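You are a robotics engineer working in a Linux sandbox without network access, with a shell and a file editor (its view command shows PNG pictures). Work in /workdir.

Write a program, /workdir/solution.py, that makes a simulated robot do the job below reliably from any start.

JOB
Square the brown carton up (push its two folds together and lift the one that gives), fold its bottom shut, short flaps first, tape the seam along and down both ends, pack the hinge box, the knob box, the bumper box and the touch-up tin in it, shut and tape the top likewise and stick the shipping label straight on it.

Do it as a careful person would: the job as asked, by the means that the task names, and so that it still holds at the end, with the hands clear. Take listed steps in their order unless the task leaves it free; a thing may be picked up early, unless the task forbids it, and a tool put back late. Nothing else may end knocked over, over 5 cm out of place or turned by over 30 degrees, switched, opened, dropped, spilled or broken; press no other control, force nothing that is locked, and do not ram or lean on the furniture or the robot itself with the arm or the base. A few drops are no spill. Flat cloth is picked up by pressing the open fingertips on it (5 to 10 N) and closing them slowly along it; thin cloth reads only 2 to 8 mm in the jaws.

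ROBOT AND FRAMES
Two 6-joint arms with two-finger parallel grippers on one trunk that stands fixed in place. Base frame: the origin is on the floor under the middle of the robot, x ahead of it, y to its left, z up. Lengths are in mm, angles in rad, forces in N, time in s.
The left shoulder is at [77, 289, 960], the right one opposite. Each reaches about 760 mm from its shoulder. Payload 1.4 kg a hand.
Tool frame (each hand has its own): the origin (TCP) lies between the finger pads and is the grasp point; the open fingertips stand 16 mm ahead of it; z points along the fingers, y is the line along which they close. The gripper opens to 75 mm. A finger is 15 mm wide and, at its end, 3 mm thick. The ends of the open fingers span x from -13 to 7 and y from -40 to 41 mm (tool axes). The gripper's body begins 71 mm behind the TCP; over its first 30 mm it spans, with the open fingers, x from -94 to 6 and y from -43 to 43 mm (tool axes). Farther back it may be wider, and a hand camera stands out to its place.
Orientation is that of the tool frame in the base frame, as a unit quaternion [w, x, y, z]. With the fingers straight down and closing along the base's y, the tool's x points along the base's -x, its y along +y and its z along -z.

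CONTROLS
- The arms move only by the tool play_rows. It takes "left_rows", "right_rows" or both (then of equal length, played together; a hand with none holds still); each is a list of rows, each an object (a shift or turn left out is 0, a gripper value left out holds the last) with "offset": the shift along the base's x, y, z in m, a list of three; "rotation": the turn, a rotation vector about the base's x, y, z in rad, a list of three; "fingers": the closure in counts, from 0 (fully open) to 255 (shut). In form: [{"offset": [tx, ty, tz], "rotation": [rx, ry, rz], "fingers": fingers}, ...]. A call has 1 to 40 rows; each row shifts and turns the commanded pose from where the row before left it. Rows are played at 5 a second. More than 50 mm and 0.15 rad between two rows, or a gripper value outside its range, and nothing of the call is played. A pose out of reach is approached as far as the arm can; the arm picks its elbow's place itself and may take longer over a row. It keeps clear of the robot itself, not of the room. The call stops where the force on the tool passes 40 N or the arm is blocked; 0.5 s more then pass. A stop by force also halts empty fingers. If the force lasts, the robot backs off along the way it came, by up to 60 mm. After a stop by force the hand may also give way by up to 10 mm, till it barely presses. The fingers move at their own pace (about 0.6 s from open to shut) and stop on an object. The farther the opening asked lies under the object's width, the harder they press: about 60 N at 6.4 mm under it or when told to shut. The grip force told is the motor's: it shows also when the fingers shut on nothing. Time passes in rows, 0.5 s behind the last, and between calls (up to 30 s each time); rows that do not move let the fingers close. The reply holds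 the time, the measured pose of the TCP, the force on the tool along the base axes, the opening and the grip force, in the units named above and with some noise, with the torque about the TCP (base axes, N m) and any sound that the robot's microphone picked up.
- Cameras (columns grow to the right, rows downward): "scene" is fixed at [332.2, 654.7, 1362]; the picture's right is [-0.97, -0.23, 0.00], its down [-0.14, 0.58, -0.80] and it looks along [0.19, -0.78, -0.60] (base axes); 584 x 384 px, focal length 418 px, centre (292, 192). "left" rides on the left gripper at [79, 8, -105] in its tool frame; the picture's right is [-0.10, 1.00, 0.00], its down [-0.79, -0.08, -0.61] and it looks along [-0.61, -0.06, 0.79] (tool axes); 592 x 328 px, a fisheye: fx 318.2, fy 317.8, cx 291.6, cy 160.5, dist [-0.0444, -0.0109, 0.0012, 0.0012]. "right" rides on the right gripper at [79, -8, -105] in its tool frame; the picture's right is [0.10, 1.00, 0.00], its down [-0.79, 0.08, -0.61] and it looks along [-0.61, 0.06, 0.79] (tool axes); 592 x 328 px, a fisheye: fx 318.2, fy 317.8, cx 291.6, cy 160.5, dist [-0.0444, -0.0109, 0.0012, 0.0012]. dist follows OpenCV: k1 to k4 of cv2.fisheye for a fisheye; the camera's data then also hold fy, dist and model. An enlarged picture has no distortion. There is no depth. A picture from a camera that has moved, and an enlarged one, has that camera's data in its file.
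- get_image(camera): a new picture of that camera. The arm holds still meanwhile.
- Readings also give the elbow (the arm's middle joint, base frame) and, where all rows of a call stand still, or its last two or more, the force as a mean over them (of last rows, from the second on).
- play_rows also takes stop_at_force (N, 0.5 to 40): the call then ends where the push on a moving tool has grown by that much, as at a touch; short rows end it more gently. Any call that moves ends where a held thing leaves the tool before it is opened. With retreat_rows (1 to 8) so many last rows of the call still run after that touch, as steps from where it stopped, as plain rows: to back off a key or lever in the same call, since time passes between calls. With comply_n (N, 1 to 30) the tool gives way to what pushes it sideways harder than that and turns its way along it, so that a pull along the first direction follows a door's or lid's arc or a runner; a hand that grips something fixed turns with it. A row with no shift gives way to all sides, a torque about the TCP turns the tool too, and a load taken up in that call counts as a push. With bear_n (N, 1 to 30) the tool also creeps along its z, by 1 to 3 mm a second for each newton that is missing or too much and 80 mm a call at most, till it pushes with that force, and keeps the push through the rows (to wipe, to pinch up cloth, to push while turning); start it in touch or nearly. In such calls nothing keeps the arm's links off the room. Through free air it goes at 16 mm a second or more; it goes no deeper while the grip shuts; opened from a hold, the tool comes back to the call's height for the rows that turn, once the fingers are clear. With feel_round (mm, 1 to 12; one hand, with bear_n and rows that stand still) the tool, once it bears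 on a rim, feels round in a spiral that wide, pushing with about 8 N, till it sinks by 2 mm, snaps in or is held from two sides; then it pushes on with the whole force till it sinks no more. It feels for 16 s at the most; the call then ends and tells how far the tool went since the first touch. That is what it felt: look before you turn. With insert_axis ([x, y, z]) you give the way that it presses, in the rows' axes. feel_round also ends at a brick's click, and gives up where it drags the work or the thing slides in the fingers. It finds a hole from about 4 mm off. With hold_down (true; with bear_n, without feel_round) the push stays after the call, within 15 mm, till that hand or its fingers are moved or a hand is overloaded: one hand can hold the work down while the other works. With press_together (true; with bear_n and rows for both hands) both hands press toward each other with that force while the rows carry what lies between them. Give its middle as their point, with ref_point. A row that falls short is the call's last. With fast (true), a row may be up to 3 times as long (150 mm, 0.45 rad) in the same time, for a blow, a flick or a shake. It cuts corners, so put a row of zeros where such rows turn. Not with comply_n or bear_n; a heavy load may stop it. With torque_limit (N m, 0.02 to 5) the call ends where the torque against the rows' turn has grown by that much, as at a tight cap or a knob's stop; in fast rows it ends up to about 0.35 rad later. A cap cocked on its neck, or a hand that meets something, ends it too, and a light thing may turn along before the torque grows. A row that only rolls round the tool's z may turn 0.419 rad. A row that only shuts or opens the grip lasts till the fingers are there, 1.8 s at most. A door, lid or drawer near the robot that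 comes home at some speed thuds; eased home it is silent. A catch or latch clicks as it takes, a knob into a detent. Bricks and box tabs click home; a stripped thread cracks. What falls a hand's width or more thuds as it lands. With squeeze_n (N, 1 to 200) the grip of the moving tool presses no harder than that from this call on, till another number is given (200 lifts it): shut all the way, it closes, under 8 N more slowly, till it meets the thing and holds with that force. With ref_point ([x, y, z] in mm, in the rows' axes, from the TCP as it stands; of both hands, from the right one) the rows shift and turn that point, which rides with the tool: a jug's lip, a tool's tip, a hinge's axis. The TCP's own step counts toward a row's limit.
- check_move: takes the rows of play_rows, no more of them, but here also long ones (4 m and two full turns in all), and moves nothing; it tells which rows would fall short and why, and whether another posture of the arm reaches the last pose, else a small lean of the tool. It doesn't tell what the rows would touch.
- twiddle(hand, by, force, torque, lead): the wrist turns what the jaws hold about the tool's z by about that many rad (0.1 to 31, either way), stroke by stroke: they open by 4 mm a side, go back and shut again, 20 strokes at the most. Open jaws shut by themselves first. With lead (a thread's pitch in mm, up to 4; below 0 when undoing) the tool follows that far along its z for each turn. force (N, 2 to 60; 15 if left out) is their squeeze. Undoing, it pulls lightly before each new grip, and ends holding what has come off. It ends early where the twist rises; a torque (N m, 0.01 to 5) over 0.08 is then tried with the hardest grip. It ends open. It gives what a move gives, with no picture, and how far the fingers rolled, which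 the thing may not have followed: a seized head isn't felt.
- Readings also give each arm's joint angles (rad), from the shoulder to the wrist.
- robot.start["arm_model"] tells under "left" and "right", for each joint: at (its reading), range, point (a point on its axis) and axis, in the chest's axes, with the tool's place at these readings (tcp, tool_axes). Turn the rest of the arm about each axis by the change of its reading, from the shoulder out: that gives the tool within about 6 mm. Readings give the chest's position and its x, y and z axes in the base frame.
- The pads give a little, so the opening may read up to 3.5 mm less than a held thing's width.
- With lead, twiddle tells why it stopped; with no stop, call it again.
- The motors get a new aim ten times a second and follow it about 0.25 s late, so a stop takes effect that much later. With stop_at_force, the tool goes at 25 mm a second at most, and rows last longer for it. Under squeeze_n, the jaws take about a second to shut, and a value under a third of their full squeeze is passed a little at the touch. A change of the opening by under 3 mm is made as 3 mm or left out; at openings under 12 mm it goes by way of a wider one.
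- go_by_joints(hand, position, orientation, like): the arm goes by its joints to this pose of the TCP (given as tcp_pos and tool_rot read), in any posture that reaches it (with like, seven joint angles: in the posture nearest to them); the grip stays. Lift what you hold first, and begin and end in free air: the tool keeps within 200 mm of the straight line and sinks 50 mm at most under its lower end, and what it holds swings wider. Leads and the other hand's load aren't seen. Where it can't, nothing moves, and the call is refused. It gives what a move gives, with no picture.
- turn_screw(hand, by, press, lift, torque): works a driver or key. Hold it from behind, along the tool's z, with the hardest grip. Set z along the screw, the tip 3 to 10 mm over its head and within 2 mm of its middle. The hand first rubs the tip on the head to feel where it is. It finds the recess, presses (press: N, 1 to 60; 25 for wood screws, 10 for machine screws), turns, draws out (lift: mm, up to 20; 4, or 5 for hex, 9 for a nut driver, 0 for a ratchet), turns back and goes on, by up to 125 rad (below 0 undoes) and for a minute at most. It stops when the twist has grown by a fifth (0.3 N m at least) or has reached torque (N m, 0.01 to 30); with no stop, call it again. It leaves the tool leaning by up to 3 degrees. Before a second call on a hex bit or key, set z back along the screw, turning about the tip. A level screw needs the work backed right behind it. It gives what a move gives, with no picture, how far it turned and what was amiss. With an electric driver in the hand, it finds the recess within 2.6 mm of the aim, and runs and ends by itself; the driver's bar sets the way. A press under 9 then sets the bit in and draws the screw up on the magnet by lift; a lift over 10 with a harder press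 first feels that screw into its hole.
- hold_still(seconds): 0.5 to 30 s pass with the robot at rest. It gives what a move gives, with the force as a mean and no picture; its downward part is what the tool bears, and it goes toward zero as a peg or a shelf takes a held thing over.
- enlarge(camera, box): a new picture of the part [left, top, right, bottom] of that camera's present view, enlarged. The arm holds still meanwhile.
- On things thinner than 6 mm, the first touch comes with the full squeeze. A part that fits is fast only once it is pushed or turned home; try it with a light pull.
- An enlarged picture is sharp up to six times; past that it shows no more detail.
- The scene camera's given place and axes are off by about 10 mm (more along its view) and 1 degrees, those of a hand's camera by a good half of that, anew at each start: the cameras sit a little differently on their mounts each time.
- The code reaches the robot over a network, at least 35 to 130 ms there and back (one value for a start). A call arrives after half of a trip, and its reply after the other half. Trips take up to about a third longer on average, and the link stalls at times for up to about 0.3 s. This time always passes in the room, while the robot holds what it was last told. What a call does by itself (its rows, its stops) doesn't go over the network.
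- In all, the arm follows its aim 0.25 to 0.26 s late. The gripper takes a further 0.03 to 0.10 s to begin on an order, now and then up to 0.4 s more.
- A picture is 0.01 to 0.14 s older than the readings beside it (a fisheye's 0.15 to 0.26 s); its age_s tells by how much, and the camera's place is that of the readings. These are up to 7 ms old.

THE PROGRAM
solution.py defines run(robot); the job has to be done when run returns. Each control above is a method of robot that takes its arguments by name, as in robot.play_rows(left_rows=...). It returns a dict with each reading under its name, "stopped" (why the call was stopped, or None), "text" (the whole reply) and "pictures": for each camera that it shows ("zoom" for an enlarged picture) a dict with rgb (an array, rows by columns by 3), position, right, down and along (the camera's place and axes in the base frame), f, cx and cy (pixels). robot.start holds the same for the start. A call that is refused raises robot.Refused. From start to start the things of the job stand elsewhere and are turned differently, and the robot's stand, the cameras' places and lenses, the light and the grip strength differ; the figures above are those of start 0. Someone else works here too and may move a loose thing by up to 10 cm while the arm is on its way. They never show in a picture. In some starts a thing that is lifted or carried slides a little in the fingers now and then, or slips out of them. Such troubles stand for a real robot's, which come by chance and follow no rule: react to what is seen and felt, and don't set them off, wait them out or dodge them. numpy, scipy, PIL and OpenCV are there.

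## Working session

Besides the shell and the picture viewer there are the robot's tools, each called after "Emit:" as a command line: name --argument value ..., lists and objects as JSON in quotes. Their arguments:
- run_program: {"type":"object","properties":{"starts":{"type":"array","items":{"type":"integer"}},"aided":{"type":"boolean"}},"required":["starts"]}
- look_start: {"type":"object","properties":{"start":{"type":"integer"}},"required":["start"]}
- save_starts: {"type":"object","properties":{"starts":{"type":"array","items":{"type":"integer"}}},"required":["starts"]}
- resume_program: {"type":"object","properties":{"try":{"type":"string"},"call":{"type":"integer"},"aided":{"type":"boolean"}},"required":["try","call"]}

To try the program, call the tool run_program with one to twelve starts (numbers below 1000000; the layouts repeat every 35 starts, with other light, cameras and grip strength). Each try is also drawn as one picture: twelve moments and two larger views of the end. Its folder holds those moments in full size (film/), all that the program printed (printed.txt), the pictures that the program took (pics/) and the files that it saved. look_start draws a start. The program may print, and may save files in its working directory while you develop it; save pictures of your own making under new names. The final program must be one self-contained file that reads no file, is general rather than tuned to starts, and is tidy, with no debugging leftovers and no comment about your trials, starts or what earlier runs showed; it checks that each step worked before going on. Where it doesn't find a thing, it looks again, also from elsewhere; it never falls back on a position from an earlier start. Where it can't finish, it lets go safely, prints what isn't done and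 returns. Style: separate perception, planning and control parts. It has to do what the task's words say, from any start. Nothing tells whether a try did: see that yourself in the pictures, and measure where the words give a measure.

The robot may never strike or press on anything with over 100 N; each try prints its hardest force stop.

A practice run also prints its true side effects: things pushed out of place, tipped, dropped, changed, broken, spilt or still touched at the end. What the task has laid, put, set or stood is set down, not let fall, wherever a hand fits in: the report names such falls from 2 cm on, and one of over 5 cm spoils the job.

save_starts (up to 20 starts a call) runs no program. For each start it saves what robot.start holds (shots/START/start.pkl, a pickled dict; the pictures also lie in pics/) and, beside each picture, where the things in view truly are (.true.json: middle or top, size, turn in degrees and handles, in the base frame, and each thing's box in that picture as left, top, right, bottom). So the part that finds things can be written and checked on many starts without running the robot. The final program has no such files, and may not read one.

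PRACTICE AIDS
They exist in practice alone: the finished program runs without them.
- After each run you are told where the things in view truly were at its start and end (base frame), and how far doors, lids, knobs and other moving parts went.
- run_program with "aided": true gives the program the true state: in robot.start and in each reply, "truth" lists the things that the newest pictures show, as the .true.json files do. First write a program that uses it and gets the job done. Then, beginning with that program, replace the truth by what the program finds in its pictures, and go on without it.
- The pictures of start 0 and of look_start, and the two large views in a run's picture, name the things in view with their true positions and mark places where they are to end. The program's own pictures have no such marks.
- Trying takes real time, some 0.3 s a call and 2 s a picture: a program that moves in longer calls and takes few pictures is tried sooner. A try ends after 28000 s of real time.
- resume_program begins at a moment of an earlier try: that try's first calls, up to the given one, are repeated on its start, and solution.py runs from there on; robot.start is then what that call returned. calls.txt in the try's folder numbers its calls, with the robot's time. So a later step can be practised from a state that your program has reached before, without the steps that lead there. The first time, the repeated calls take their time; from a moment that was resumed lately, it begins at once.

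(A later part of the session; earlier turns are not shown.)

```bash
cd /workdir && cat src/50_control.py src/60_job.py
```

```text
# ----------------------------------------------------------------------------
# Control
# ----------------------------------------------------------------------------

class Aim:
    """Where a tool is to be, with what force it is to push there, and how its fingers are to stand."""

    def __init__(self, pose, force=(0, 0, 0), fingers=None):
        self.pose, self.force, self.fingers = pose, np.array(force, float), fingers

    def blend(self, other, t):
        return Aim(self.pose.blend(other.pose, t), self.force + t * (other.force - self.force), other.fingers)


class Arm:
    """One arm's readings and command, which leads the aim by the joints' friction and give."""

    def __init__(self, hand, reply):
        self.hand = hand
        self.build = Build(hand)
        self.prepare((0, 0, TIP), 75)
        self.release()
        self.read(reply)
        self.restart()

    def read(self, reply):
        w, x, y, z = reply[self.hand + "_tool_rot"]
        self.reading = Pose(reply[self.hand + "_tcp_pos"], Rotation.from_quat([x, y, z, w]).as_matrix())
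        self.q = arm_joints(self.hand, self.reading)[0]
        self.width = reply[self.hand + "_width"]
        self.force = np.array(reply[self.hand + "_ft_force"], float)

    def restart(self):
        """Go on from where the arm is, as the robot does at the start and after a stop."""
        self.command, self.sense, self.trim = self.reading, np.zeros(6), np.zeros(6)
        self.aim, self.lost, self.strained = Aim(self.pose), False, False

    def rebuild(self, errors):
        before = self.pose
        self.build = Build(self.hand, errors)
        self.aim = Aim(self.pose @ before.inverse() @ self.aim.pose)

    @property
    def torques(self):
        """What the gears bear (N m)."""
        return weight_torques(self.hand, self.q) - JOINT_STIFFNESS * (arm_joints(self.hand, self.command)[0] - self.q)

    @property
    def pose(self):
        return self.build.tool(self.q, self.torques)

    @property
    def push(self):
        """The force (N) at the contact, judged by how far the joints trail their command."""
        friction = self.sense * (JOINT_LAG + JOINT_LAG_PER_NM * np.abs(self.torques))
        effort = JOINT_STIFFNESS * (arm_joints(self.hand, self.command)[0] - self.q - friction)
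        effort -= joint_torques(self.hand, self.q, self.load[0], self.load[1] * EZ)
        levers = joint_torques(self.hand, self.q, self.contact, np.eye(3))
        doubt = JOINT_STIFFNESS * JOINT_LAG
        return np.linalg.lstsq(levers / doubt[:, None], effort / doubt, rcond=None)[0]

    @property
    def point(self):
        """Where the contact is."""
        return self.pose(self.contact)

    def prepare(self, contact, opening):
        """Choose the point of the tool that is to touch next, and the opening with which the hand travels."""
        self.contact, self.opening = vec(*contact), opening

    def touching(self, point, R):
        """The tool pose that has the contact at a point."""
        return Pose(point, R) @ Pose(-self.contact)

    def hold(self, thing, spheres, weight):
        """Note that the hand holds a thing, whose pose is given in the tool frame."""
        self.held, self.load = (placed(thing, spheres),), (thing.p, weight)

    def release(self):
        self.held, self.load = (), (vec(0, 0, 0), 0.0)

    @property
    def spheres(self):
        return placed(self.build.seat, arm_spheres(self.hand, self.build.joints(self.pose)[0], self.width, self.held))

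    def spheres_at(self, q):
        return placed(self.build.seat, arm_spheres(self.hand, q, self.width if self.held else self.opening, self.held))

    def joints_for(self, pose):
        q, margin = self.build.joints(pose)
        if margin < -0.05:
            raise Failure(f"the {self.hand} hand cannot reach {pose.p.round()}")
        return q

    def command_for(self, aim, slack=False):
        """Advance to the next aim and give the pose to command for it.

        With slack, a command that lies far ahead is taken back by as much as the joints' friction makes up for.
        """
        q = self.joints_for(aim.pose)
        self.sense = np.clip(self.sense + (q - self.build.joints(self.aim.pose)[0]) / 0.003, -1, 1)
        self.aim = aim
        weight = weight_torques(self.hand, q)
        effort = (joint_torques(self.hand, q, self.contact, aim.force)
                  + joint_torques(self.hand, q, self.load[0], self.load[1] * EZ))
        sense = -0.5 * np.tanh(effort / 0.1) if slack and self.strained else self.sense
        lead = sense * (JOINT_LAG + JOINT_LAG_PER_NM * np.abs(effort - weight)) + effort / JOINT_STIFFNESS
        reading = q - self.build.twist(weight - JOINT_STIFFNESS * lead)
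        q = np.clip(reading + lead + self.trim, JOINT_RANGE[:, 0] + 0.03, JOINT_RANGE[:, 1] - 0.03)
        q[2] = max(q[2], FOREARM_BEND + 0.2)
        command = arm_chain(self.hand, q)[0]
        self.strained = command.gap(arm_chain(self.hand, reading)[0])[0] > np.clip(6 * np.linalg.norm(aim.force), 38, 90)
        return command.shifted(max(0, -body_gap(command)) * EX)

    def correct(self):
        """Lead the joints on by what they still lack."""
        lack = self.build.joints(self.aim.pose)[0] - self.build.joints(self.pose)[0]
        self.trim = np.clip(self.trim + 0.9 * lack * (self.sense == np.sign(lack)), -0.03, 0.03)
        self.sense = np.where(np.abs(lack) > 0.002, np.sign(lack), self.sense)


class Hands:
    """Moves both arms along aims."""

    def __init__(self, robot):
        self.robot, self.heard = robot, ""
        self.arms = {hand: Arm(hand, robot.start) for hand in SIDE}
        self.left, self.right = self.arms["left"], self.arms["right"]

    def __getitem__(self, hand):
        return self.arms[hand]

    def move(self, speed=180.0, rest=0, options=None, **paths):
        """Take each named hand through its aims (or poses) at a speed in mm/s; paths run in step."""
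        paths = {hand: [a if isinstance(a, Aim) else Aim(a) for a in (path if isinstance(path, list) else [path])]
                 for hand, path in paths.items()}
        rows = {hand: [] for hand in paths}
        last = {hand: self[hand].aim for hand in paths}
        for index in range(max(map(len, paths.values()))):
            goals = {hand: path[min(index, len(path) - 1)] for hand, path in paths.items()}
            count = 1
            for hand, goal in goals.items():
                distance, angle = last[hand].pose.gap(goal.pose)
                push = np.linalg.norm(goal.force - last[hand].force)
                count = max(count, 5 * max(distance, 250 * angle, 3 * push) / speed, angle / 0.135)
            count = int(np.ceil(count - 1e-6))
            for hand, goal in goals.items():
                rows[hand] += [last[hand].blend(goal, (k + 1) / count) for k in range(count)]
            last = goals
        if speed > 55:
            for hand, aims in rows.items():
                before = ([self[hand].aim] + aims)[-2]
                aims[-1:] = [before.blend(aims[-1], share) for share in (0.6, 0.88, 1)]
        self.play({hand: aims + [aims[-1]] * rest for hand, aims in rows.items()}, options or {})

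    def play(self, aims, options):
        """Play one aim a row. No call may end with a command far ahead, since that counts as a blocked arm."""
        steps, rows = [dict(zip(aims, together)) for together in zip(*aims.values())], []
        for step in steps:
            rows += self.rows_to(step)
            if len(rows) > 32 or step is steps[-1]:
                if step is not steps[-1]:
                    rows += self.rows_to(step) * 2
                if any(self[hand].strained for hand in step):
                    rows += self.rows_to(step) + self.rows_to(step, slack=True)
                self.send(rows, options)
                rows = []

    def rows_to(self, aims, slack=False):
        """The rows that take the hands on to their next aims."""
        commands = {hand: self[hand].command_for(aim, slack) for hand, aim in aims.items()}
        gaps = np.array([self[hand].command.gap(command) for hand, command in commands.items()])
        parts = int(max(1, np.ceil((gaps / (49.0, 0.149)).max())))
        row = {}
        for hand, command in commands.items():
            arm = self[hand]
            row[hand] = {"offset": ((command.p - arm.command.p) / parts / 1000).tolist(),
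                         "rotation": (turn_vector(command.R @ arm.command.R.T) / parts).tolist()}
            if aims[hand].fingers is not None:
                row[hand]["fingers"] = int(np.clip(round(255 * (1 - aims[hand].fingers / 75)), 0, 255))
            arm.command = command
        return [row] * parts

    def send(self, rows, options):
        for first in range(0, len(rows), 40):
            batch = {hand + "_rows": [row[hand] for row in rows[first:first + 40]] for hand in rows[0]}
            reply = self.robot.play_rows(**batch, **options)
            for arm in self.arms.values():
                arm.read(reply)
            self.heard += "".join(line for line in reply["text"].splitlines() if line.startswith("heard"))
            if reply["stopped"] or "out of reach" in reply["text"]:
                for hand in SIDE if reply["stopped"] else rows[0]:
                    self[hand].restart()
                    if not reply["stopped"]:
                        self.take_over(hand)
                    self[hand].lost = True
                raise Failure("an arm was held up on its way")

    def take_over(self, hand):
        """Get to know an arm's command again after a call that was cut short."""
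        arm = self[hand]
        x, y, z, w = Rotation.from_matrix(arm.reading.R).as_quat().tolist()
        arm.restart()
        with contextlib.suppress(self.robot.Refused):
            arm.read(self.robot.go_by_joints(hand=hand, position=arm.reading.p.tolist(), orientation=[w, x, y, z]))

    def wait(self, seconds):
        reply = self.robot.hold_still(seconds=seconds)
        for arm in self.arms.values():
            arm.read(reply)

    def settle(self, *hands, within=1.5):
        """Bring free hands to their aims more exactly."""
        self.wait(0.5)
        for _ in range(3):
            off = [hand for hand in hands if np.linalg.norm(
                self[hand].pose(self[hand].contact) - self[hand].aim.pose(self[hand].contact)) > within]
            if not off:
                return
            for hand in off:
                self[hand].correct()
            self.play({hand: [self[hand].aim] * 2 for hand in off}, {})

    def travel(self, hand, goal, obstacles, speed=230.0):
        """Take a hand to a pose along a way that keeps clear of the obstacles and the other arm."""
        arm = self[hand]
        way = find_way(arm, self[OTHER[hand]].spheres, obstacles,
                       arm.build.joints(arm.aim.pose)[0], arm.joints_for(goal))
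        poses = [arm.build.seat @ arm_chain(hand, q)[0] for q in way]
        steps = [max(np.multiply(a.gap(b), (1, 340))) for a, b in zip(poses, poses[1:])]
        along = np.cumsum(np.r_[0, np.maximum(steps, 1e-3)])
        strides = np.cumsum([0.5] + [1] * int(along[-1] * 5 / speed - 0.8) + [0.7, 0.4, 0.2])
        marks = np.interp(strides[:-1] / strides[-1] * along[-1], along, range(len(poses)))
        path = [poses[int(mark)].blend(poses[int(mark) + 1], mark % 1) for mark in marks] + [goal]
        arm.trim = np.zeros(6)
        fingers = None if arm.held else arm.opening
        self.play({hand: [Aim(pose, fingers=fingers) for pose in path + [goal]]}, {})
        if arm.lost and not arm.held:
            self.wait(0.5)
            self.take_over(hand)
            self.move(60, **{hand: goal})

    def back_off(self, hand, obstacles):
        """Stop pushing, and take a hand a short way straight to where it has most room."""
        arm, other = self[hand], self[OTHER[hand]].spheres
        here, back = arm.pose, -45 * arm.pose.R[:, 2]
        shifts = [60 * EZ, back, back + 60 * EZ, 200 * EZ, *(rz(yaw) @ (35, 0, 50) for yaw in range(0, 360, 90))]
        shift = max(shifts, key=lambda way: sum(ease(arm, here.shifted(share * way), other, obstacles) for share in (0.2, 0.5, 1)))
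        self.move(80, **{hand: [here, here.shifted(shift)]})

    def grip(self, squeeze=200.0, **widths):
        """Set the opening (mm) of the named hands."""
        aims = {hand: [Aim(self[hand].aim.pose, self[hand].aim.force, width)] * 3 for hand, width in widths.items()}
        self.play(aims, {"squeeze_n": squeeze})


# ----------------------------------------------------------------------------
# The job
# ----------------------------------------------------------------------------

SURVEY = {"left": [(0.6, 0.34, 1.73, 1.25, 1.26, 0.25), (-0.47, 0.4, 2.34, 0.97, 0.55, 1.07),
                   (0.35, -0.03, 1.05, 1.14, 1.19, 1.76), (0.6, -0.22, 2.32, 0.59, 2.11, -0.25),
                   (0.47, 0.46, 1.67, 1.36, 2.2, -1.28), (0.33, 0.17, 2.08, 0.23, 1.17, -1.85),
                   (-0.16, 0.32, 1.7, 1.14, 1.34, -1.42), (-0.36, 0.01, 1.32, 1.27, 1.83, -1.03)],
          "right": [(-0.16, -0.13, 2.57, 0.03, 0.38, 1.82), (0.46, 1.12, 0.93, 1.39, 0.45, 1.79),
                    (-0.35, 0.34, 2.4, 1.16, 0.47, 0.67), (0.78, 0.45, 1.67, 1.12, 1.83, 0.46),
                    (0.58, -0.11, 1.57, 0.72, 2.22, -0.9), (0.8, 0.5, 1.77, 0.78, 2.04, -1.66),
                    (0.12, 0.32, 1.92, 0.57, 0.86, -1.27), (-0.32, 0.71, 1.41, 1.21, 0.6, -1.81)]}
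OVERVIEW = {"left": [(400, 450, (-10, 0, 380)), (640, 150, (-220, 50, 380))],
            "right": [(570, -170, (-150, -30, 370)), (600, -400, (-110, 20, 370)), (370, -450, (-10, 20, 380))]}
REST = {"left": (-1.0, -0.25, 1.75, 1.3, 1.4, -0.3), "right": (-0.1, -0.25, 1.75, 1.3, 1.5, -0.1)}


class Job:
    """What the steps share: the hands, and where the things are."""

    def __init__(self, robot):
        self.robot, self.hands = robot, Hands(robot)
        self.fixed = [(Pose((600, 0, TABLE)), (900, 1500, 170)), (Pose((760, 250, 900), ry(20)), (150, 700, 500))]
        self.things, self.packed, self.borrowed, self.possible, self.views = {}, {}, {}, [], []
        self.carton = self.edge = self.left_edge = self.places = self.reserved = self.gun_home = None

    def surroundings(self, without=None):
        """The boxes of all that stands on the table, but for the carton."""
        return self.fixed + [box for name, pose in self.things.items() if name != without for box in bulk(name, pose)]

    def boxes(self, carton=None):
        carton = carton or self.carton
        return self.surroundings() + (carton.panels if carton else [])

    def travel(self, hand, goal):
        self.hands.travel(hand, goal, self.boxes())

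    def tuned(self, paths, cartons, size):
        return tuned(self.hands, paths, [self.boxes(carton) for carton in cartons], size)

    def leaned(self, paths, cartons):
        return leaned(self.hands, paths, [self.boxes(carton) for carton in cartons])

    def take_posture(self, hand, q):
        self.hands[hand].opening = 75
        self.travel(hand, self.hands[hand].build.seat @ arm_chain(hand, q)[0])

    def rest(self, *hands):
        for hand in hands:
            arm = self.hands[hand]
            if arm.lost or np.abs(arm.build.joints(arm.aim.pose)[0] - REST[hand]).max() > 0.01:
                self.take_posture(hand, REST[hand])

    def look(self, hand):
        """A picture from where a hand is."""
        self.hands.wait(0.5)
        arm, view = self.hands[hand], View(self.robot.get_image(camera=hand)["pictures"][hand], hand)
        view.posture, view.width = (arm.q, arm.torques), arm.width
        view.blockers = self.hands[OTHER[hand]].spheres + (0, 0, 0, 12)
        view.ride(arm.build, 6 if self.carton else 22)
        return view

    def look_at(self, hand, target, offset):
        """A hand's picture of a target, taken from about an offset away."""
        arm = self.hands[hand]
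        contact, opening = arm.contact, arm.opening
        arm.prepare((0, 0, 150), 75)
        self.travel(hand, vantage(arm, target, vec(*offset), self.hands[OTHER[hand]].spheres, self.boxes()))
        arm.prepare(contact, opening)
        return self.look(hand)

    def close_in(self, **goals):
        """Take hands to poses by the carton, and make sure from there that it is still in its place."""
        for hand, goal in goals.items():
            self.travel(hand, goal)
        shares = [bare_share(self.look(hand), self.carton) for hand in goals]
        log("   BARE", np.round(shares, 3).tolist())
        if max(shares) > 0.12:
            raise Failure("the carton has been moved")


def survey(job):
    """Look at the table from many postures, to learn how the arms are built and where the things are."""
    views = []
    job.rest("right")
    for hand in SIDE:
        for q in SURVEY[hand]:
            job.take_posture(hand, q)
            views.append(job.look(hand))
        views += [job.look_at(hand, vec(x, y, TABLE), offset) for x, y, offset in OVERVIEW[hand]]
        job.rest(hand)
        views.append(job.look(hand))
    place = guess_flat_carton(views)
    if place is None:
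        raise Failure("no flat carton is to be seen")
    place, errors, misfit = calibrate(views, place)
    log("CAL", place, misfit)
    if misfit > 2:
        raise Failure("the pictures of the carton do not agree")
    for hand in SIDE:
        job.hands[hand].rebuild(errors[hand])
    for view in views:
        view.ride(job.hands[view.camera].build, 6)
    job.carton = lying_carton(*place)
    map_table(job, views)


def map_table(job, views):
    """Note where the things and the table's edges are, and choose the places to work at."""
    for name in BULK:
        pose = locate(views, LOOKS[name])[0]
        hand = "left" if name == "tape gun" else "right"
        for x, y in itertools.product((420, 680), (400, 150)) if pose is None else ():
            views.append(job.look_at(hand, vec(x, SIDE[hand] * y, TABLE), (200 - x / 2, 0, 340)))
        pose = pose or locate(views, LOOKS[name])[0] or locate(views[-4:], LOOKS[name])[0]
        if pose is None:
            raise Failure(f"the {name} is not to be seen")
        job.things[name] = pose
    steps = light_steps(views) * clear_of(job.carton.panels)
    job.edge, job.left_edge = find_table(steps)
    foot = find_leaflet(steps, job.edge)
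    job.fixed = [(foot @ Pose(R=ry(LEAFLET_LEAN)) @ Pose(np.multiply(LEAFLET, (0.5, 0, 0.5))), LEAFLET)]
    job.fixed += find_clutter(views, job.edge, job.boxes())
    job.places, job.reserved = work_places(job.edge, job.things["tape gun"].p, foot.p)


def search(job, hand, name):
    """Find a thing again round where it was, from above and if need be from the sides."""
    last, look, views = job.things[name], LOOKS[name], []
    for shift in ((0, 0, 0), (0, 90, 0), (0, -90, 0), (-90, 0, 0)):
        views.append(job.look_at(hand, last.p + shift, (200 - last.p[0] / 2, 0, 310)))
        pose, share = max(refine(views, look, last), locate(views, look, within(last, 60 + 70 * len(views))),
                          key=lambda found: found[1] if found[0] else 0)
        if pose and share > 0.8 - 0.08 * len(views):
            job.things[name] = standing(*pose.p[:2], last.yaw + wrap(pose.yaw - last.yaw, look.period), pose.p[2])
            return job.things[name]
    raise Failure(f"the {name} is not to be found")


def approach(job, hand, name, tool):
    """Take a hand to a pose by a thing, and give the thing's exact pose as it is seen from there."""
    def unmoved(seen):
        return max(np.divide(seen.gap(planned), (15, 0.25))) < 1

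    planned = job.things[name]
    job.travel(hand, planned @ tool)
    pose, share = refine([job.look(hand)], LOOKS[name], planned)
    log("   APP", name, pose and (pose.p - planned.p, round(pose.yaw - planned.yaw, 1)), round(share, 2))
    if pose is None or not unmoved(pose):
        pose = search(job, hand, name)
        if not unmoved(pose):
            raise Failure(f"the {name} has been moved")
        job.travel(hand, pose @ tool)
    job.things[name] = pose
    return pose


def find_carton(job):
    """Look at the carton from both sides; tells whether it is as expected, rather than in another possible state."""
    views = []
    for offset in ((-70, 260, 330), (-170, 130, 370)):
        views += [job.look_at(hand, job.carton.pose.p, np.multiply(offset, (1, side, 1))) for hand, side in SIDE.items()]
        cartons, shares = zip(*[fit_carton(views, carton) for carton in (job.carton, *job.possible)])
        if max(shares) > 0.72 - 0.06 * len(views):
            job.carton, job.possible, job.views = cartons[np.argmax(shares)], [], views
            return np.argmax(shares) == 0
    raise Failure("the carton does not look as it should")
```

```bash
cd /workdir && cat src/62_square.py src/63_carry.py src/65_flaps.py
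```

```text
def pointing(hand, point):
    """Tool axes that lean away from the shoulder, the more the farther off a point is."""
    x, y, _ = point - SHOULDER * (1, -SIDE[hand], 1)
    return rz(np.degrees(np.arctan2(y, x))) @ ry(-np.interp(np.hypot(x, y), (400, 700), (10, 62))) @ DOWN


def slide_flat_carton(job):
    """Draw the flat carton to where it is opened, with a fingertip of each hand pressed on it."""
    hands, goal = job.hands, lying_carton(*job.places["flat"], -90).pose
    for _ in range(5):
        if max(np.divide(job.carton.pose.gap(goal), (16, 0.1))) < 1:
            return
        route = flat_route(job)
        across = route[2].pose.R.T @ EY
        paths = {}
        for hand, side in SIDE.items():
            hands[hand].prepare((3, 0, TIP), 0)
            points = [carton.pose(105 * side * across) + 5 * EZ for carton in route]
            paths[hand] = [hands[hand].touching(point, pointing(hand, point)) for point in points]
        paths = job.leaned(paths, route)
        job.close_in(**{hand: path[0].shifted(30 * EZ) for hand, path in paths.items()})
        hands.move(60, **{hand: [path[0]] + [Aim(pose, -5 * EZ) for pose in path] for hand, path in paths.items()})
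        hands.move(60, **{hand: [path[-1], path[-1].shifted(35 * EZ)] for hand, path in paths.items()})
        job.carton, job.possible = route[-1], route[:1]
        find_carton(job)
    raise Failure("the flat carton does not slide into place")


class Folds:
    """Aims for the left hand at the fold that stays down and for the right hand at the one that rises."""

    def __init__(self, job):
        self.hands, self.yaw = job.hands, job.carton.pose.yaw - 180
        self.start = job.carton.panels[NEAR][0].p[:2]
        self.slide = rz(self.yaw)[:2, 0] * (self.start[1] - job.places["turn"][1] + 10)
        job.hands.left.prepare((-1, -3, TIP), 0)
        job.hands.right.prepare((-1, 10, TIP), 14)

    def place(self, angle):
        """The lower wall's x, y and yaw; it is slid toward the right hand while the carton opens."""
        return *self.start + self.slide * np.interp(angle, (55, 105), (0, 1)), self.yaw

    def aim(self, hand, angle, point, tilt, force):
        frame = standing(*self.place(angle), TABLE + CARD) @ Pose(R=rz(90))
        reach = np.interp(angle, (35, 90), (0, 1)) * np.interp(self.start[0], (400, 475), (0, 18))
        return Aim(frame @ self.hands[hand].touching(point, ry(-reach) @ rx(tilt) @ DOWN), frame.R @ force)

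    def staying(self, angle, push=0, press=0, aside=0, up=0):
        tilt = np.interp(angle, (30, 60, 108), (25, 28, 52))
        height = 6 * sind(tilt) - CARD + up + np.interp(angle, (35, 55), (0, 10))
        return self.aim("left", angle, (0, LENGTH / 2 + aside, height), -tilt, (0, -push, -press))

    def rising(self, angle, push=0, press=0, aside=0, up=0):
        point = vec(0, -LENGTH / 2 - WIDTH * cosd(angle) - aside, WIDTH * sind(angle) + up)
        force = push * unit(LENGTH / 2 * EY - point) - press * EZ
        return self.aim("right", angle, point, np.interp(angle, (10, 90), (30, 12)), force)

    def open(self, *angles):
        pushes = np.interp(angles, (12, 35), (11, 4))
        presses = np.interp(angles, (30, 45), (3, 0))
        self.hands.move(70, left=list(map(self.staying, angles, 0.8 * pushes, presses)),
                        right=list(map(self.rising, angles, pushes)))

    @property
    def angle(self):
        """How far the carton is open, judged by the distance between the fingertips."""
        chord = np.linalg.norm(self.hands.left.point - self.hands.right.point)
        return np.degrees(np.arccos(min((chord ** 2 - LENGTH ** 2 - WIDTH ** 2) / (2 * LENGTH * WIDTH), 1)))


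def break_folds(hands, folds):
    """Lift one fold of the flat carton a little, and push till the walls give."""
    staying, rising = folds.staying, folds.rising
    hands.move(40, rest=2, left=staying(FLAT, press=2, aside=8), right=rising(FLAT, press=2, aside=8))
    hands.move(30, rest=2, left=staying(FLAT, 2, 2), right=rising(FLAT, 2, 1.5))
    hands.move(30, rest=2, left=staying(FLAT, 6, 4), right=rising(FLAT, 7, 1))
    for push in (7, 10, 13, 15):
        hands.move(40, rest=2, left=staying(7, 0.8 * push, 4), right=rising(7, push))
        log("  POP", push, folds.angle, hands.left.point - hands.right.point)
        probe()
    for angles in ((12,), (18,), (25, 35)):
        folds.open(*angles)
        log("  POP", angles, folds.angle, hands.left.point - hands.right.point)
        probe()
    if folds.angle < 22:
        hands.move(50, left=staying(FLAT, 3, 3), right=rising(FLAT, 3))
        raise Failure("the carton's folds do not give")


def open_carton(job):
    """Push the carton's two folds together, lift the one that gives, and press it over so that it stays square."""
    hands, folds, start = job.hands, Folds(job), job.carton.corner
    staying, rising = folds.staying, folds.rising
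    job.close_in(left=staying(start, aside=8, up=60).pose, right=rising(start, aside=8, up=60).pose)
    hands.move(100, left=staying(start, aside=8, up=12), right=rising(start, aside=8, up=12))
    hands.settle(*SIDE)
    job.possible = [lying_carton(*folds.place(angle), angle) for angle in (30, 60, 90)]
    if start < 10:
        break_folds(hands, folds)
    else:
        folds.open(start)
    for angles in ((35, 45, 55, 65), (75, 85, 95), (102, 108)):
        folds.open(*np.maximum(angles, start))
        log("  POP", angles, folds.angle, hands.left.point - hands.right.point)
        probe()
    hands.move(60, right=rising(110, 1, 6.5))
    hands.move(100, left=[staying(108, aside=50, up=40), staying(108, aside=120, up=160)])
    hands.move(60, right=[rising(angle, 1, 4.5) for angle in (120, 130, 138, 146)])
    hands.wait(7)
    probe()
    hands.move(80, right=[rising(135, 0, 3), rising(120, 0, 2), rising(105, 0, 1), rising(92), rising(90, aside=40, up=20)])
    job.possible = [job.carton, lying_carton(*folds.place(146), 60), lying_carton(*folds.place(146), 30)]
    job.carton = lying_carton(*folds.place(146), 90)
    find_carton(job)


def square_up(job):
    if job.carton.corner < 10:
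        slide_flat_carton(job)
    if job.carton.corner < 83:
        open_carton(job)
    if job.carton.corner < 83:
        raise Failure("the carton does not stay square")


def carry(job, paths, cartons, axis, force):
    """Clamp the carton along one of its axes between both hands' fingertips and take it through some places."""
    hands = job.hands
    aims = {hand: [Aim(pose, -SIDE[hand] * force * carton.pose.R @ axis) for pose, carton in zip(path, cartons)]
            for hand, path in paths.items()}

    def off(aim, gap):
        return aim.pose.shifted(-gap * unit(aim.force))

    job.close_in(**{hand: off(path[0], 28) for hand, path in aims.items()})
    job.possible = [cartons[-1].righted()]
    hands.move(60, **{hand: off(path[0], 10) for hand, path in aims.items()})
    hands.settle(*SIDE, within=3)
    hands.move(40, **{hand: [path[0].pose, path[0]] for hand, path in aims.items()})
    hands.move(100, **{hand: path[1:-1] for hand, path in aims.items()})
    hands.move(45, **{hand: [path[-1]] * 3 + [path[-1].pose, off(path[-1], 30)] for hand, path in aims.items()})
    job.carton, job.possible = cartons[-1].righted(), cartons[:1]
    find_carton(job)


def tumble(job, grip, tilt, height):
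    """Roll the carton forward by a quarter turn; grip is the way from its middle to where its ends are held."""
    start = Pose(job.carton.pose.p, rz(wrap(job.carton.pose.yaw - 90, 180)))
    end = Pose((*job.places["turn"], height), ry(90))
    frames = [start]
    for share in (0, 0.25, 0.5, 0.75, 1):
        frame = start.blend(end, share)
        frame.p[2] = TABLE + 22 + (start.p[2] - TABLE) * cosd(90 * share) + (height - TABLE) * sind(90 * share)
        frames.append(frame)
    frames.append(end)
    cartons = [job.carton.moved(frame @ start.inverse() @ job.carton.pose) for frame in frames]

    def paths(numbers):
        spin, *tilts = vec(24, tilt, tilt) + np.degrees(numbers)
        return {hand: [frame @ job.hands[hand].touching(grip + side * END * EY,
                                                        ry(spin) @ rz(side * lean) @ rx(-90 * side) @ DOWN)
                       for frame in frames] for (hand, side), lean in zip(SIDE.items(), tilts)}

    for hand in SIDE:
        job.hands[hand].prepare((4, 0, TIP), 45)
    carry(job, job.tuned(paths, cartons, 3), cartons, EX * np.sign(job.carton.pose.R[1, 0]), 6)


def shift_carton(job, place, yaw):
    """Slide the standing carton to a place and a yaw, by its ends or, when it points far ahead, by its sides."""
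    start = job.carton.pose
    lag = len(job.packed) * (0.016 * (yaw - start.yaw) + 0.4 * np.sign(yaw - start.yaw))
    end = standing(*place, yaw + lag, start.p[2])
    cartons = [job.carton.moved(start.blend(end, share).shifted(lift * EZ))
               for share, lift in ((0, 0), (0.02, 4), (0.33, 4), (0.67, 4), (0.95, 4), (1, 0))]
    by_ends = min(start.yaw, yaw) > 40

    def grip(hand, pose):
        side = SIDE[hand]
        if by_ends:
            return pose((side * (END + 2), 0, 25)), rz(0.7 * (pose.yaw - 90)) @ rx(-27 * side) @ ry(-10 - 10 * side)
        return pose((0, side * (FLANK + 2), 25)), pose.R @ rx(-27 * side) @ ry(19 * side - 19)

    paths = {}
    for hand in SIDE:
        job.hands[hand].prepare((3, 0, TIP), 0)
        grips = [grip(hand, carton.pose) for carton in cartons]
        paths[hand] = [job.hands[hand].touching(point, R @ DOWN) for point, R in grips]
    carry(job, job.leaned(paths, cartons), cartons, EX if by_ends else EY, 4 + 0.5 * len(job.packed))


def roll_over(job, grip, tilt, height):
    """Roll the carton over so that its middle comes to a height."""
    if abs(job.carton.pose.p[2] - height) > 15:
        tumble(job, vec(*grip), tilt, height)
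    if abs(job.carton.pose.p[2] - height) > 15:
        raise Failure("the carton has not rolled over")


def turn_to(job, place, yaw, slack=1.0):
    """See to it that the standing carton is at one of the places to work at, at a yaw."""
    for _ in range(5):
        pose = job.carton.pose
        log("  AT", pose.p[:2] - job.places[place], round(pose.yaw - yaw, 1))
        if np.linalg.norm(pose.p[:2] - job.places[place]) < 13 * slack and abs(pose.yaw - yaw) < 4 * slack:
            return
        regrip = (pose.yaw - 42) * (yaw - 42) < 0 and max(pose.yaw, yaw) > 60
        shift_carton(job, job.places[place], 50 if regrip else yaw)
        slack *= 1.15
    raise Failure("the carton does not slide into place")


def fold_pair(job, flaps, angles, radius, along, leans, torque):
    """Fold two facing upper flaps with closed fingertips, and hold them till their creases have set.

    Each hand has its flap and the tool's axes, in the carton's frame, at some of the angles.
    """
    hands, carton = job.hands, job.carton
    cartons = [carton.folded({flap: max(angle, carton.upper[flap]) for flap in flaps.values()}) for angle in angles]
    paths, pushes = {}, {}
    for hand, flap in flaps.items():
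        keys = leans[hand]
        turns = Slerp(list(keys), Rotation.from_matrix(list(keys.values())))(np.clip(angles, min(keys), max(keys)))
        points, ways = zip(*[carton.folded({flap: angle}).on_flap(flap, radius, SIDE[hand] * along) for angle in angles])
        paths[hand] = [hands[hand].touching(point, carton.pose.R @ R @ DOWN) for point, R in zip(points, turns.as_matrix())]
        pushes[hand] = [way * 1000 * torque / radius * np.clip((angle - carton.upper[flap]) / 20, 0, 1)
                        for way, angle in zip(ways, angles)]
    paths = job.leaned(paths, cartons)
    job.close_in(**{hand: path[0] for hand, path in paths.items()})
    job.possible = [carton.folded(dict.fromkeys(flaps.values(), 0.6 * angles[-1]))]
    hands.settle(*SIDE, within=3)
    hands.move(90, **{hand: list(map(Aim, path, pushes[hand])) for hand, path in paths.items()})
    hands.wait(8)
    reached = {flap: carton.flap_angle(flap, hands[hand].point) for hand, flap in flaps.items()}
    log("  FOLD", reached)
    free = np.searchsorted(angles, 0.3 * min(reached.values()))
    hands.move(110, **{hand: path[free:][::-1] for hand, path in paths.items()})
    job.carton, job.possible = carton.folded({flap: 0.6 * angle for flap, angle in reached.items()}), []
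    job.possible = [job.carton.folded({flap: carton.upper[flap] + 10}) for flap in flaps.values()]
    find_carton(job)


def fold_short_flaps(job):
    """Press the short flaps so far in that they stay level."""
    leans = {}
    for hand, side in SIDE.items():
        job.hands[hand].prepare((-1, 0, TIP), 0)
        leans[hand] = {angle: rz(-90) @ rx(-side * tilt) @ ry(pitch)
                       for angle, tilt, pitch in ((0, 55, -15), (90, 20, 0), (135, 2, 8))}
    angles = [-20, 0, 20, 45, 70, 95, 120, 140, 157]
    fold_pair(job, {"left": LEFT, "right": RIGHT}, angles, 54, 33, leans, 0.2)


def crease_long_flaps(job):
    """Lay the long flaps down on the short ones; they spring back to stand half shut."""
    for hand in SIDE:
        job.hands[hand].prepare((3, 0, TIP), 0)
    leans = {"left": {0: rx(-50), 90: rx(-35)}, "right": {0: rx(30) @ ry(-38), 90: rx(25) @ ry(-25)}}
    fold_pair(job, {"left": NEAR, "right": FAR}, [-15, 0, 15, 30, 50, 70, 92], 68, 0, leans, 0.48)


def fold_flaps(job, place, yaw):
    """Fold the upper flaps, the short ones first; for those the carton stands at a place and a yaw."""
    if min(job.carton.upper[[LEFT, RIGHT]]) < 84:
        turn_to(job, place, yaw, 2)
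        fold_short_flaps(job)
    if min(job.carton.upper[[LEFT, RIGHT]]) < 84:
        raise Failure("a short flap does not stay down")
    if min(job.carton.upper[[NEAR, FAR]]) < 40:
        turn_to(job, "tape", 45, 1.5)
        crease_long_flaps(job)
    if min(job.carton.upper[[NEAR, FAR]]) < 40:
        raise Failure("a long flap does not fold")
```

```bash
cd /workdir && cat src/70_gun.py src/75_goods.py src/78_label.py src/80_main.py
```

```text
GUN_WEIGHT = 4.0
ROLLER_PUSH, ROLLER_PRESS, HOLDER_PRESS = 6.3, 8.0, 14.0


def take_gun(job, grip):
    """Grip the lying gun's handle with the left hand."""
    hands, arm = job.hands, job.hands.left
    arm.prepare((0, 0, 0), 65)
    gun = approach(job, "left", "tape gun", grip @ OVER_GUN)
    hands.move(100, left=gun @ grip)
    hands.settle("left")
    hands.grip(left=0)
    if abs(arm.width - 22) > 5:
        hands.grip(left=arm.opening)
        raise Failure("the tape gun's handle was missed")
    arm.hold(grip.inverse(), gun_spheres(), GUN_WEIGHT)
    job.borrowed["left"] = "tape gun", job.things.pop("tape gun"), grip
    return gun


def lay_gun(job, gun, grip):
    """Set the held gun down at a place and leave it."""
    hands, arm, tool = job.hands, job.hands.left, gun @ grip
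    arm.contact = vec(0, 0, 0)
    if arm.aim.pose.gap(tool)[0] > 30:
        job.travel("left", tool @ OVER_GUN)
        hands.move(100, left=tool.shifted(20 * EZ))
    hands.settle("left", within=3)
    hands.move(50, rest=1, left=[tool, Aim(tool, -GUN_WEIGHT * EZ)])
    arm.release()
    arm.aim, job.things["tape gun"] = Aim(tool), gun
    hands.grip(left=60)
    hands.move(left=tool @ OVER_GUN)


def swing_gun(job, goal):
    """Move the lying gun to a place near by, just above the table."""
    grip = gun_grip(job, [job.things["tape gun"], goal])
    if grip is None:
        raise Failure("the tape gun is out of reach")
    gun = take_gun(job, grip)
    job.gun_home = job.gun_home or gun
    job.hands.move(110, left=[(gun.blend(goal, share) @ grip).shifted(18 * EZ) for share in np.linspace(0, 1, 5)])
    lay_gun(job, goal, grip)
    approach(job, "left", "tape gun", grip @ OVER_GUN)


def park_gun(job):
    swing_gun(job, gun_park(job))


def return_gun(job):
    swing_gun(job, job.gun_home)


class Seam:
    """Aims for the gun's roller and for the hand that holds the flaps, along the carton's upper seam."""

    WALL, TOP = END + ROLLER_RADIUS, ROLLER_RADIUS

    def __init__(self, job):
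        self.hands, self.top = job.hands, job.carton.pose @ Pose(LID * EZ)
        self.slid = 0.0
        job.hands.left.contact = BACKWARD_GRIP.inverse()(ROLLER)
        job.hands.right.prepare((6, 0, TIP), 75)

    def roller(self, along, up, slope, push=0, press=0):
        """The roller's middle at a place, with the handle rising ahead of it at a slope (degrees)."""
        gun = self.top @ Pose((along + self.slid, 0, up), ry(-slope) @ rz(180) @ rx(90)) @ Pose(-ROLLER)
        return Aim(gun @ BACKWARD_GRIP, self.top.R @ (push, 0, -press))

    def holder(self, place, heading, lean, push, press):
        return Aim(self.top @ self.hands.right.touching(place, rz(heading) @ ry(-lean) @ DOWN),
                   self.top.R @ (push, 0, -press))

    def astride(self, up=0, push=0, press=0, heading=69, aside=0):
        """One fingertip on each long flap, ahead of the roller."""
        return self.holder((45, aside, up), heading, 62, push, press)

    def beside(self, up=0, push=0, press=0, aside=-63):
        """Both fingertips on one long flap, out of the roller's way."""
        return self.holder((self.slid - 20, aside, up), 72, 52, push, press)

    def roll(self, *aims, speed=50, **holder):
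        """Take the roller through aims, and tell how far along and up it has got."""
        self.hands.move(speed, rest=1, left=list(aims), **holder)
        place = self.top.inverse()(self.hands.left.point) - self.slid * EX
        log("  R", self.top.inverse()(aims[-1].pose(self.hands.left.contact)) - self.slid * EX, place, self.top.R.T @ self.hands.left.push, [round(a.command.gap(a.reading)[0]) for a in self.hands.arms.values()])
        return place[::2]

    def steer(self, places, slope, push=0, press=0):
        """Take the roller to places in turn, leading it on by what it lacks; tells where it has got to."""
        lead, free = np.zeros(2), (push == 0, press == 0)
        for place in places:
            for _ in range(4):
                reached = self.roll(self.roller(*place + lead, slope, push, press))
                lack = (place - reached) * free
                lead += 0.7 * lack
                if np.abs(lack).max() < (4 if place is places[-1] else 10):
                    break
        if np.abs(lack).max() > 10:
            raise Failure("the tape gun's roller is stuck")
        return reached


def hold_flaps_shut(job, seam):
    hands = job.hands
    job.close_in(right=seam.astride(78, heading=45).pose)
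    hands.settle("right", within=2.5)
    hands.move(50, rest=2, right=[seam.astride(48, heading=45), seam.astride(15, press=9, heading=56),
                                  seam.astride(press=HOLDER_PRESS)])
    log("  HOLD", seam.top.inverse()(hands.right.point))
    job.possible = [job.carton, job.carton.folded({NEAR: 90}), job.carton.folded({FAR: 90})]
    job.carton = job.carton.folded({NEAR: 90, FAR: 90})
    if abs(seam.top.inverse()(hands.right.point)[2]) > 9:
        raise Failure("the long flaps do not lie flat")


def start_tape(job, seam):
    """Roll the tape up the near end and on to both long flaps."""
    wall, top, roller = -seam.WALL, seam.TOP, seam.roller
    job.travel("left", roller(wall - 28, -40, 92).pose)
    seam.roll(roller(wall - 7, -43, 90))
    job.hands.settle("left", within=2.5)
    seam.roll(roller(wall, -43, 90, push=ROLLER_PUSH), speed=30, right=seam.astride(push=-3, press=HOLDER_PRESS))
    along, up = seam.steer([(wall, -25), (wall, -9)], 90, push=ROLLER_PUSH)
    seam.slid = along - wall
    seam.roll(roller(wall, up, 90, push=1), right=seam.astride(press=HOLDER_PRESS))
    seam.steer([(wall + 2, top + 3)], 90)
    seam.roll(roller(-116, top + 3, 90))
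    seam.steer([(-112, top)], 90, press=2)
    seam.roll(roller(-112, top, 90, press=ROLLER_PRESS))
    seam.steer([(-55 - max(seam.slid - 6, 0), top)], 88, press=ROLLER_PRESS)


def finish_tape(job, seam):
    """Move the holding hand aside, roll on along the seam and down the far end, and cut the tape."""
    wall, top, roller = seam.WALL + 2, seam.TOP, seam.roller
    seam.roll(Aim(job.hands.left.aim.pose, -10 * EZ), speed=80,
              right=[seam.astride(), seam.astride(15), seam.astride(15, aside=-80), seam.beside(15, aside=-80),
                     seam.beside(15), seam.beside(), seam.beside(press=HOLDER_PRESS)])
    seam.roll(roller(30, top, 62, press=ROLLER_PRESS))
    along, _ = seam.steer([(88, top), (111, top)], 42, press=ROLLER_PRESS - 0.5)
    seam.roll(roller(along, top, 42, press=2), roller(wall - 4, top, 42, press=1.5), roller(wall + 2, -3, 42))
    _, up = seam.steer([(wall, -10)], 42, push=-2)
    seam.roll(roller(wall, up, 42, push=-ROLLER_PUSH), right=seam.beside(push=4, press=HOLDER_PRESS))
    _, up = seam.steer([(wall, -28), (wall, -42)], 42, push=-ROLLER_PUSH)
    seam.roll(roller(wall, up, 42, push=-2), right=seam.beside(push=1, press=HOLDER_PRESS))
    seam.roll(roller(wall, -72, 42, push=-2))
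    seam.roll(roller(wall, -72, 52, push=-2), roller(wall + 6, -72, 62, push=-5), right=seam.beside(push=3, press=HOLDER_PRESS))
    seam.roll(roller(wall + 6, -72, 62), roller(wall + 42, -61, 62), right=seam.beside(press=HOLDER_PRESS))
    job.hands.move(80, right=[seam.beside(), seam.beside(35, aside=-80)])


def tape_seam(job):
    turn_to(job, "tape", TAPE_YAW)
    job.rest("right")
    gun = take_gun(job, BACKWARD_GRIP)
    job.hands.move(100, left=(gun @ BACKWARD_GRIP).shifted(110 * EZ))
    seam = Seam(job)
    hold_flaps_shut(job, seam)
    start_tape(job, seam)
    finish_tape(job, seam)
    job.carton = job.carton.moved(job.carton.pose @ Pose(seam.slid * EX))
    job.rest("right")
    lay_gun(job, gun, BACKWARD_GRIP)
    if not find_carton(job):
        raise Failure("the tape does not hold the flaps shut")
    job.carton = job.carton.folded(dict.fromkeys(range(4), 90))


GOOD_WEIGHT = 1.0


def take_good(job, name, grip, hold):
    """Grip a good and lift it a little."""
    hands, arm = job.hands, job.hands.right
    size, back = GOODS[name], Pose(-52 * EZ)
    arm.prepare((0, 0, TIP), min(75, size[1] + 20))
    pose = approach(job, "right", name, grip @ back)
    hands.move(70, right=pose @ grip @ Pose(-28 * EZ))
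    hands.settle("right", within=2)
    hands.move(50, right=pose @ grip)
    hands.settle("right")
    if arm.pose.gap(arm.aim.pose)[0] < 8:
        hands.grip(35, right=0)
    if abs(arm.width - size[1] + 1.5) > 4:
        hands.grip(right=arm.opening)
        hands.move(80, right=[arm.pose, arm.pose @ back])
        search(job, "right", name)
        raise Failure(f"the {name} was missed")
    job.borrowed["right"] = name, job.things.pop(name), hold
    arm.hold(hold.inverse(), box_spheres(size), GOOD_WEIGHT)
    hands.move(80, right=(pose @ grip).shifted(30 * EZ))


def leave_good(job, name, tool, spare):
    """Set the held good down from just above its place and open the fingers by some mm."""
    hands, arm = job.hands, job.hands.right
    hands.move(80, right=tool.shifted(12 * EZ))
    hands.settle("right")
    hands.move(35, right=[tool, Aim(tool, -(GOOD_WEIGHT + 0.5) * EZ)])
    if arm.pose.p[2] - tool.p[2] > 8:
        raise Failure(f"something is in the way of the {name}")
    arm.release()
    arm.aim = Aim(tool)
    arm.opening = GOODS[name][1] + spare
    hands.grip(right=arm.opening)


def lay_good(job, name, spot, hold):
    """Set the held good down on the table and leave it."""
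    job.travel("right", (spot @ hold).shifted(30 * EZ))
    leave_good(job, name, spot @ hold, 16)
    job.hands.move(90, right=spot @ hold @ Pose(-52 * EZ))
    job.things[name] = spot


def relocate_good(job, name, grip, hold, spot):
    take_good(job, name, grip, hold)
    lay_good(job, name, spot, hold)
    job.things[name] = refine([job.look("right")], LOOKS[name], spot)[0] or search(job, "right", name)


def drag_good(job, name, opening, touch, goal):
    """Draw a good over the table with the fingertips pressed on its top."""
    hands = job.hands
    hands.right.prepare((5, 0, TIP), opening)
    pose = approach(job, "right", name, (touch @ Pose(-25 * EZ)).shifted(18 * EZ))
    hands.move(60, right=(pose @ touch).shifted(10 * EZ))
    hands.settle("right", within=2.5)
    hands.move(45, rest=1, right=[pose @ touch] + [Aim(pose.blend(goal, share) @ touch, -4 * EZ) for share in (0, 0, 0.5, 1)])
    hands.move(60, right=[(goal @ touch).shifted(15 * EZ), (goal @ touch @ Pose(-25 * EZ)).shifted(22 * EZ)])
    job.things[name] = goal
    search(job, "right", name)


def gather_goods(job, names=GOODS):
    """Bring the goods out of the carton's way and within easy reach."""
    for _ in range(14):
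        move = next_move(job, names)
        if move is None:
            return
        name, method, plan = move
        log("  MOVE", name, method.__name__, job.things[name].p, round(job.things[name].yaw), plan[2].p, round(plan[2].yaw))
        (relocate_good if method is GoodsPlanner.relocation else drag_good)(job, name, *plan)
        log("  GOT", job.things[name].p, round(job.things[name].yaw))
    raise Failure("the goods do not stay where they are put")


def clear_table(job):
    """Move those goods that stand where the carton is to go."""
    gather_goods(job, [name for name in GOODS if GoodsPlanner(job, name).gap(job.things[name], job.reserved) <= 0])


def inside(job, across, height, along=0):
    """The right tool's pose in or above the open carton; it leans so that the wrist passes the flaps."""
    carton = job.carton.pose
    point = np.r_[carton((along, across, 0))[:2], height]
    high = turn(cross(unit((point - SHOULDER) * (1, 1, 0)), EZ) * np.interp(height, (850, 980), (0, 0.27)))
    low = np.interp(height, (768, 782), (1, 0)) * np.degrees((40 - across) / (HAND + TIP))
    return at_tip(point, high @ carton.R @ rx(-low) @ rz(180) @ DOWN)


def pack_good(job, name, across, support, nudge=0):
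    """Set a good down in the carton, and push it on toward a long wall."""
    hands, size = job.hands, GOODS[name]
    turn_to(job, "pack", PACK_YAW, 1.5)
    job.rest("left")
    gather_goods(job, [name])
    planner = GoodsPlanner(job, name)
    grips = next(planner.grips(planner.pose, planner.now), None)
    if grips is None:
        raise Failure(f"there is no room to grip the {name}")
    take_good(job, name, *grips)
    seat, rim = support + size[2] - BITE, ON_BOTTOM + WALL / 2 + FLAP
    entry = np.clip(across, -15, 15)
    job.travel("right", inside(job, entry, rim + 22 + size[2] - BITE))
    hands.move(110, right=[inside(job, entry, height) for height in (910, 860)])
    hands.settle("right", within=2)
    hands.move(80, right=inside(job, across, max(seat + 20, 815)))
    leave_good(job, name, inside(job, across, seat), 7)
    above = seat + BITE + 12
    hands.move(70, right=inside(job, across, above))
    if nudge:
        side, low = np.sign(nudge), max(seat, 763)
        behind = across - side * (size[1] / 2 + 15)
        hands.move(70, right=[Aim(inside(job, behind, above), fingers=0)] * 2 + [inside(job, behind, low)])
        hands.settle("right", within=2.5)
        hands.move(40, rest=1, right=inside(job, nudge - side * (size[1] / 2 + 4.5), low))
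        hands.move(70, right=inside(job, 12 * side, low + 15))
    hands.move(140, right=[inside(job, 0, height) for height in (850, 910, rim + 30)])
    job.packed[name] = Pose((0, nudge or across, support + size[2] / 2 - ON_BOTTOM))
    pose, share = refine([job.look_at("right", job.carton.pose.p, (0, -20, 330))], LOOKS[name], job.carton.pose @ job.packed[name])
    log("  IN", name, pose and ((job.carton.pose.inverse() @ pose).p, round(pose.yaw - job.carton.pose.yaw, 1)), share)


PINCH = Pose((-47, 0, 0), ry(22) @ rx(90) @ ry(-90) @ DOWN) @ Pose((0, 0, -8))
LABEL_PLACE = Pose((0, -44, LID + CARD))


def take_label(job):
    """Pinch the label's free end and draw it off its feeder; gives the tool's pose in the flat label's frame."""
    hands, arm = job.hands, job.hands.right
    arm.prepare((0, 0, 8), 30)
    label, goal = job.things["label"], job.carton.pose @ LABEL_PLACE

    def paths(numbers):
        pinch = Pose(PINCH(arm.contact), turn(numbers[0] * EZ) @ PINCH.R) @ Pose(-arm.contact)
        return {"right": [label @ pinch, label @ pinch.shifted((-28, 0, 0)), label @ pinch.shifted((-75, 0, 40)),
                          goal @ pinch.shifted((10, 0, 30)), goal @ pinch.shifted((-60, 0, 30))]}

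    pinch = label.inverse() @ job.tuned(paths, [job.carton] * 5, 1)["right"][0]
    label = approach(job, "right", "label", pinch.shifted((-50, 0, 45)))
    hands.move(80, right=label @ pinch.shifted((-28, 0, 0)))
    hands.settle("right")
    hands.move(50, right=label @ pinch)
    hands.settle("right")
    hands.grip(right=0)
    hands.move(30, rest=2, right=label @ pinch.shifted((-28, 0, 5)))
    hands.move(40, right=label @ pinch.shifted((-80, 0, 45)))
    hands.move(80, right=label @ pinch.shifted((-80, 0, 150)))
    arm.hold(pinch.inverse(), np.array([(-10, 0, -35, 55)]), 0)
    job.borrowed["right"] = "label", label, pinch
    job.look("right")
    return pinch


def stick_label(job):
    """Lay the label along the shut top, hanging end first, and press it on."""
    hands = job.hands
    job.rest("left")
    pinch, goal = take_label(job), job.carton.pose @ LABEL_PLACE
    hands.left.prepare((3, 0, TIP), 0)

    def held(along, up):
        return goal @ pinch.shifted((along, 0, up - CARD))

    def finger(along, up=0, press=0):
        return Aim(goal @ hands.left.touching((along, 0, up - CARD), rz(-70) @ ry(-30) @ DOWN), -press * EZ)

    job.travel("right", held(26, 130))
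    hands.settle("right")
    hands.move(40, rest=2, right=[held(26, 62), held(11, 40), held(2, 16), held(0, 9)])
    hands.right.release()
    job.travel("left", finger(30, 30).pose)
    hands.move(40, rest=2, left=[finger(30), finger(30, press=8)])
    hands.grip(right=10)
    hands.move(40, right=held(-33, 16))
    hands.move(right=held(-73, 60))
    job.rest("right")
    for last, along in ((30, -5), (-5, -42)):
        hands.move(50, rest=2, left=[finger(last), finger(last, 14), finger(along, 14), finger(along), finger(along, press=8)])
    hands.move(60, left=[finger(-42), finger(-42, 40)])
    job.look_at("left", goal.p, (-60, 60, 300))


# The stages of the job; each step is a function and what it takes besides the job.
STAGES = {
    "making room on the table": [(survey,), (clear_table,), (park_gun,)],
    "squaring the carton up": [(square_up,), (roll_over, (0, 0, 25), 24, ON_FLAPS)],
    "folding the bottom shut": [(fold_flaps, "turn", 90)],
    "taping the bottom": [(tape_seam,)],
    "packing the goods": [(Job.rest, "left"), (gather_goods,), (turn_to, "turn", 90), (roll_over, (0, 0, 0), 35, ON_WALL),
                          (roll_over, (-22, 0, 25), 30, ON_BOTTOM), (pack_good, "knob box", -27, FLOOR, -59),
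                          (pack_good, "bumper box", 22, FLOOR - 2, 66), (pack_good, "hinge box", 3, FLOOR),
                          (pack_good, "touch-up tin", 4, FLOOR + 45), (find_carton,)],
    "folding the top shut": [(fold_flaps, "pack", PACK_YAW)],
    "taping the top": [(tape_seam,)],
    "putting the tape gun back": [(return_gun,)],
    "sticking the label on": [(stick_label,), (Job.rest, "left", "right")],
}
ATTEMPTS = 4


def let_go(job):
    """Take the hands clear, and put back what they hold."""
    for hand, arm in job.hands.arms.items():
        name, pose, grip = job.borrowed.get(hand, (None,) * 3)
        if arm.held and arm.width < 10 and name != "label":
            fallen = arm.pose @ grip.inverse()
            job.things[name] = standing(*fallen.p[:2], fallen.yaw, pose.p[2])
            arm.release()
        job.hands.back_off(hand, job.boxes())
    for hand in ("right", "left"):
        name, pose, grip = job.borrowed[hand] if job.hands[hand].held else (None,) * 3
        if name == "tape gun":
            lay_gun(job, pose, grip)
        elif name in GOODS:
            lay_good(job, name, pose, grip)
        job.rest(hand)


def attempt(job, step, *details):
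    """Do a step; when it fails, let go, look at the carton anew and try again. Tells whether it was done."""
    for count in range(ATTEMPTS):
        try:
            if count:
                let_go(job)
            if count and job.carton:
                find_carton(job)
            step(job, *details)
            return True
        except (Failure, job.robot.Refused) as trouble:
            log("FAIL", trouble, traceback.format_exc().count("File"), [f.name for f in traceback.extract_tb(trouble.__traceback__)][1:5])
            print(f"Trouble: {trouble}.")
    return False


def run(robot):
    job = Job(robot)
    for index, steps in enumerate(STAGES.values()):
        if not all(attempt(job, *step) for step in steps):
            with contextlib.suppress(Failure, robot.Refused):
                let_go(job)
                if job.gun_home and job.gun_home.gap(job.things["tape gun"])[1] > 0.2:
                    return_gun(job)
            print("Not done:", ", ".join(list(STAGES)[index:]) + ".")
            return
    print("The carton is packed, taped and labelled.")
```

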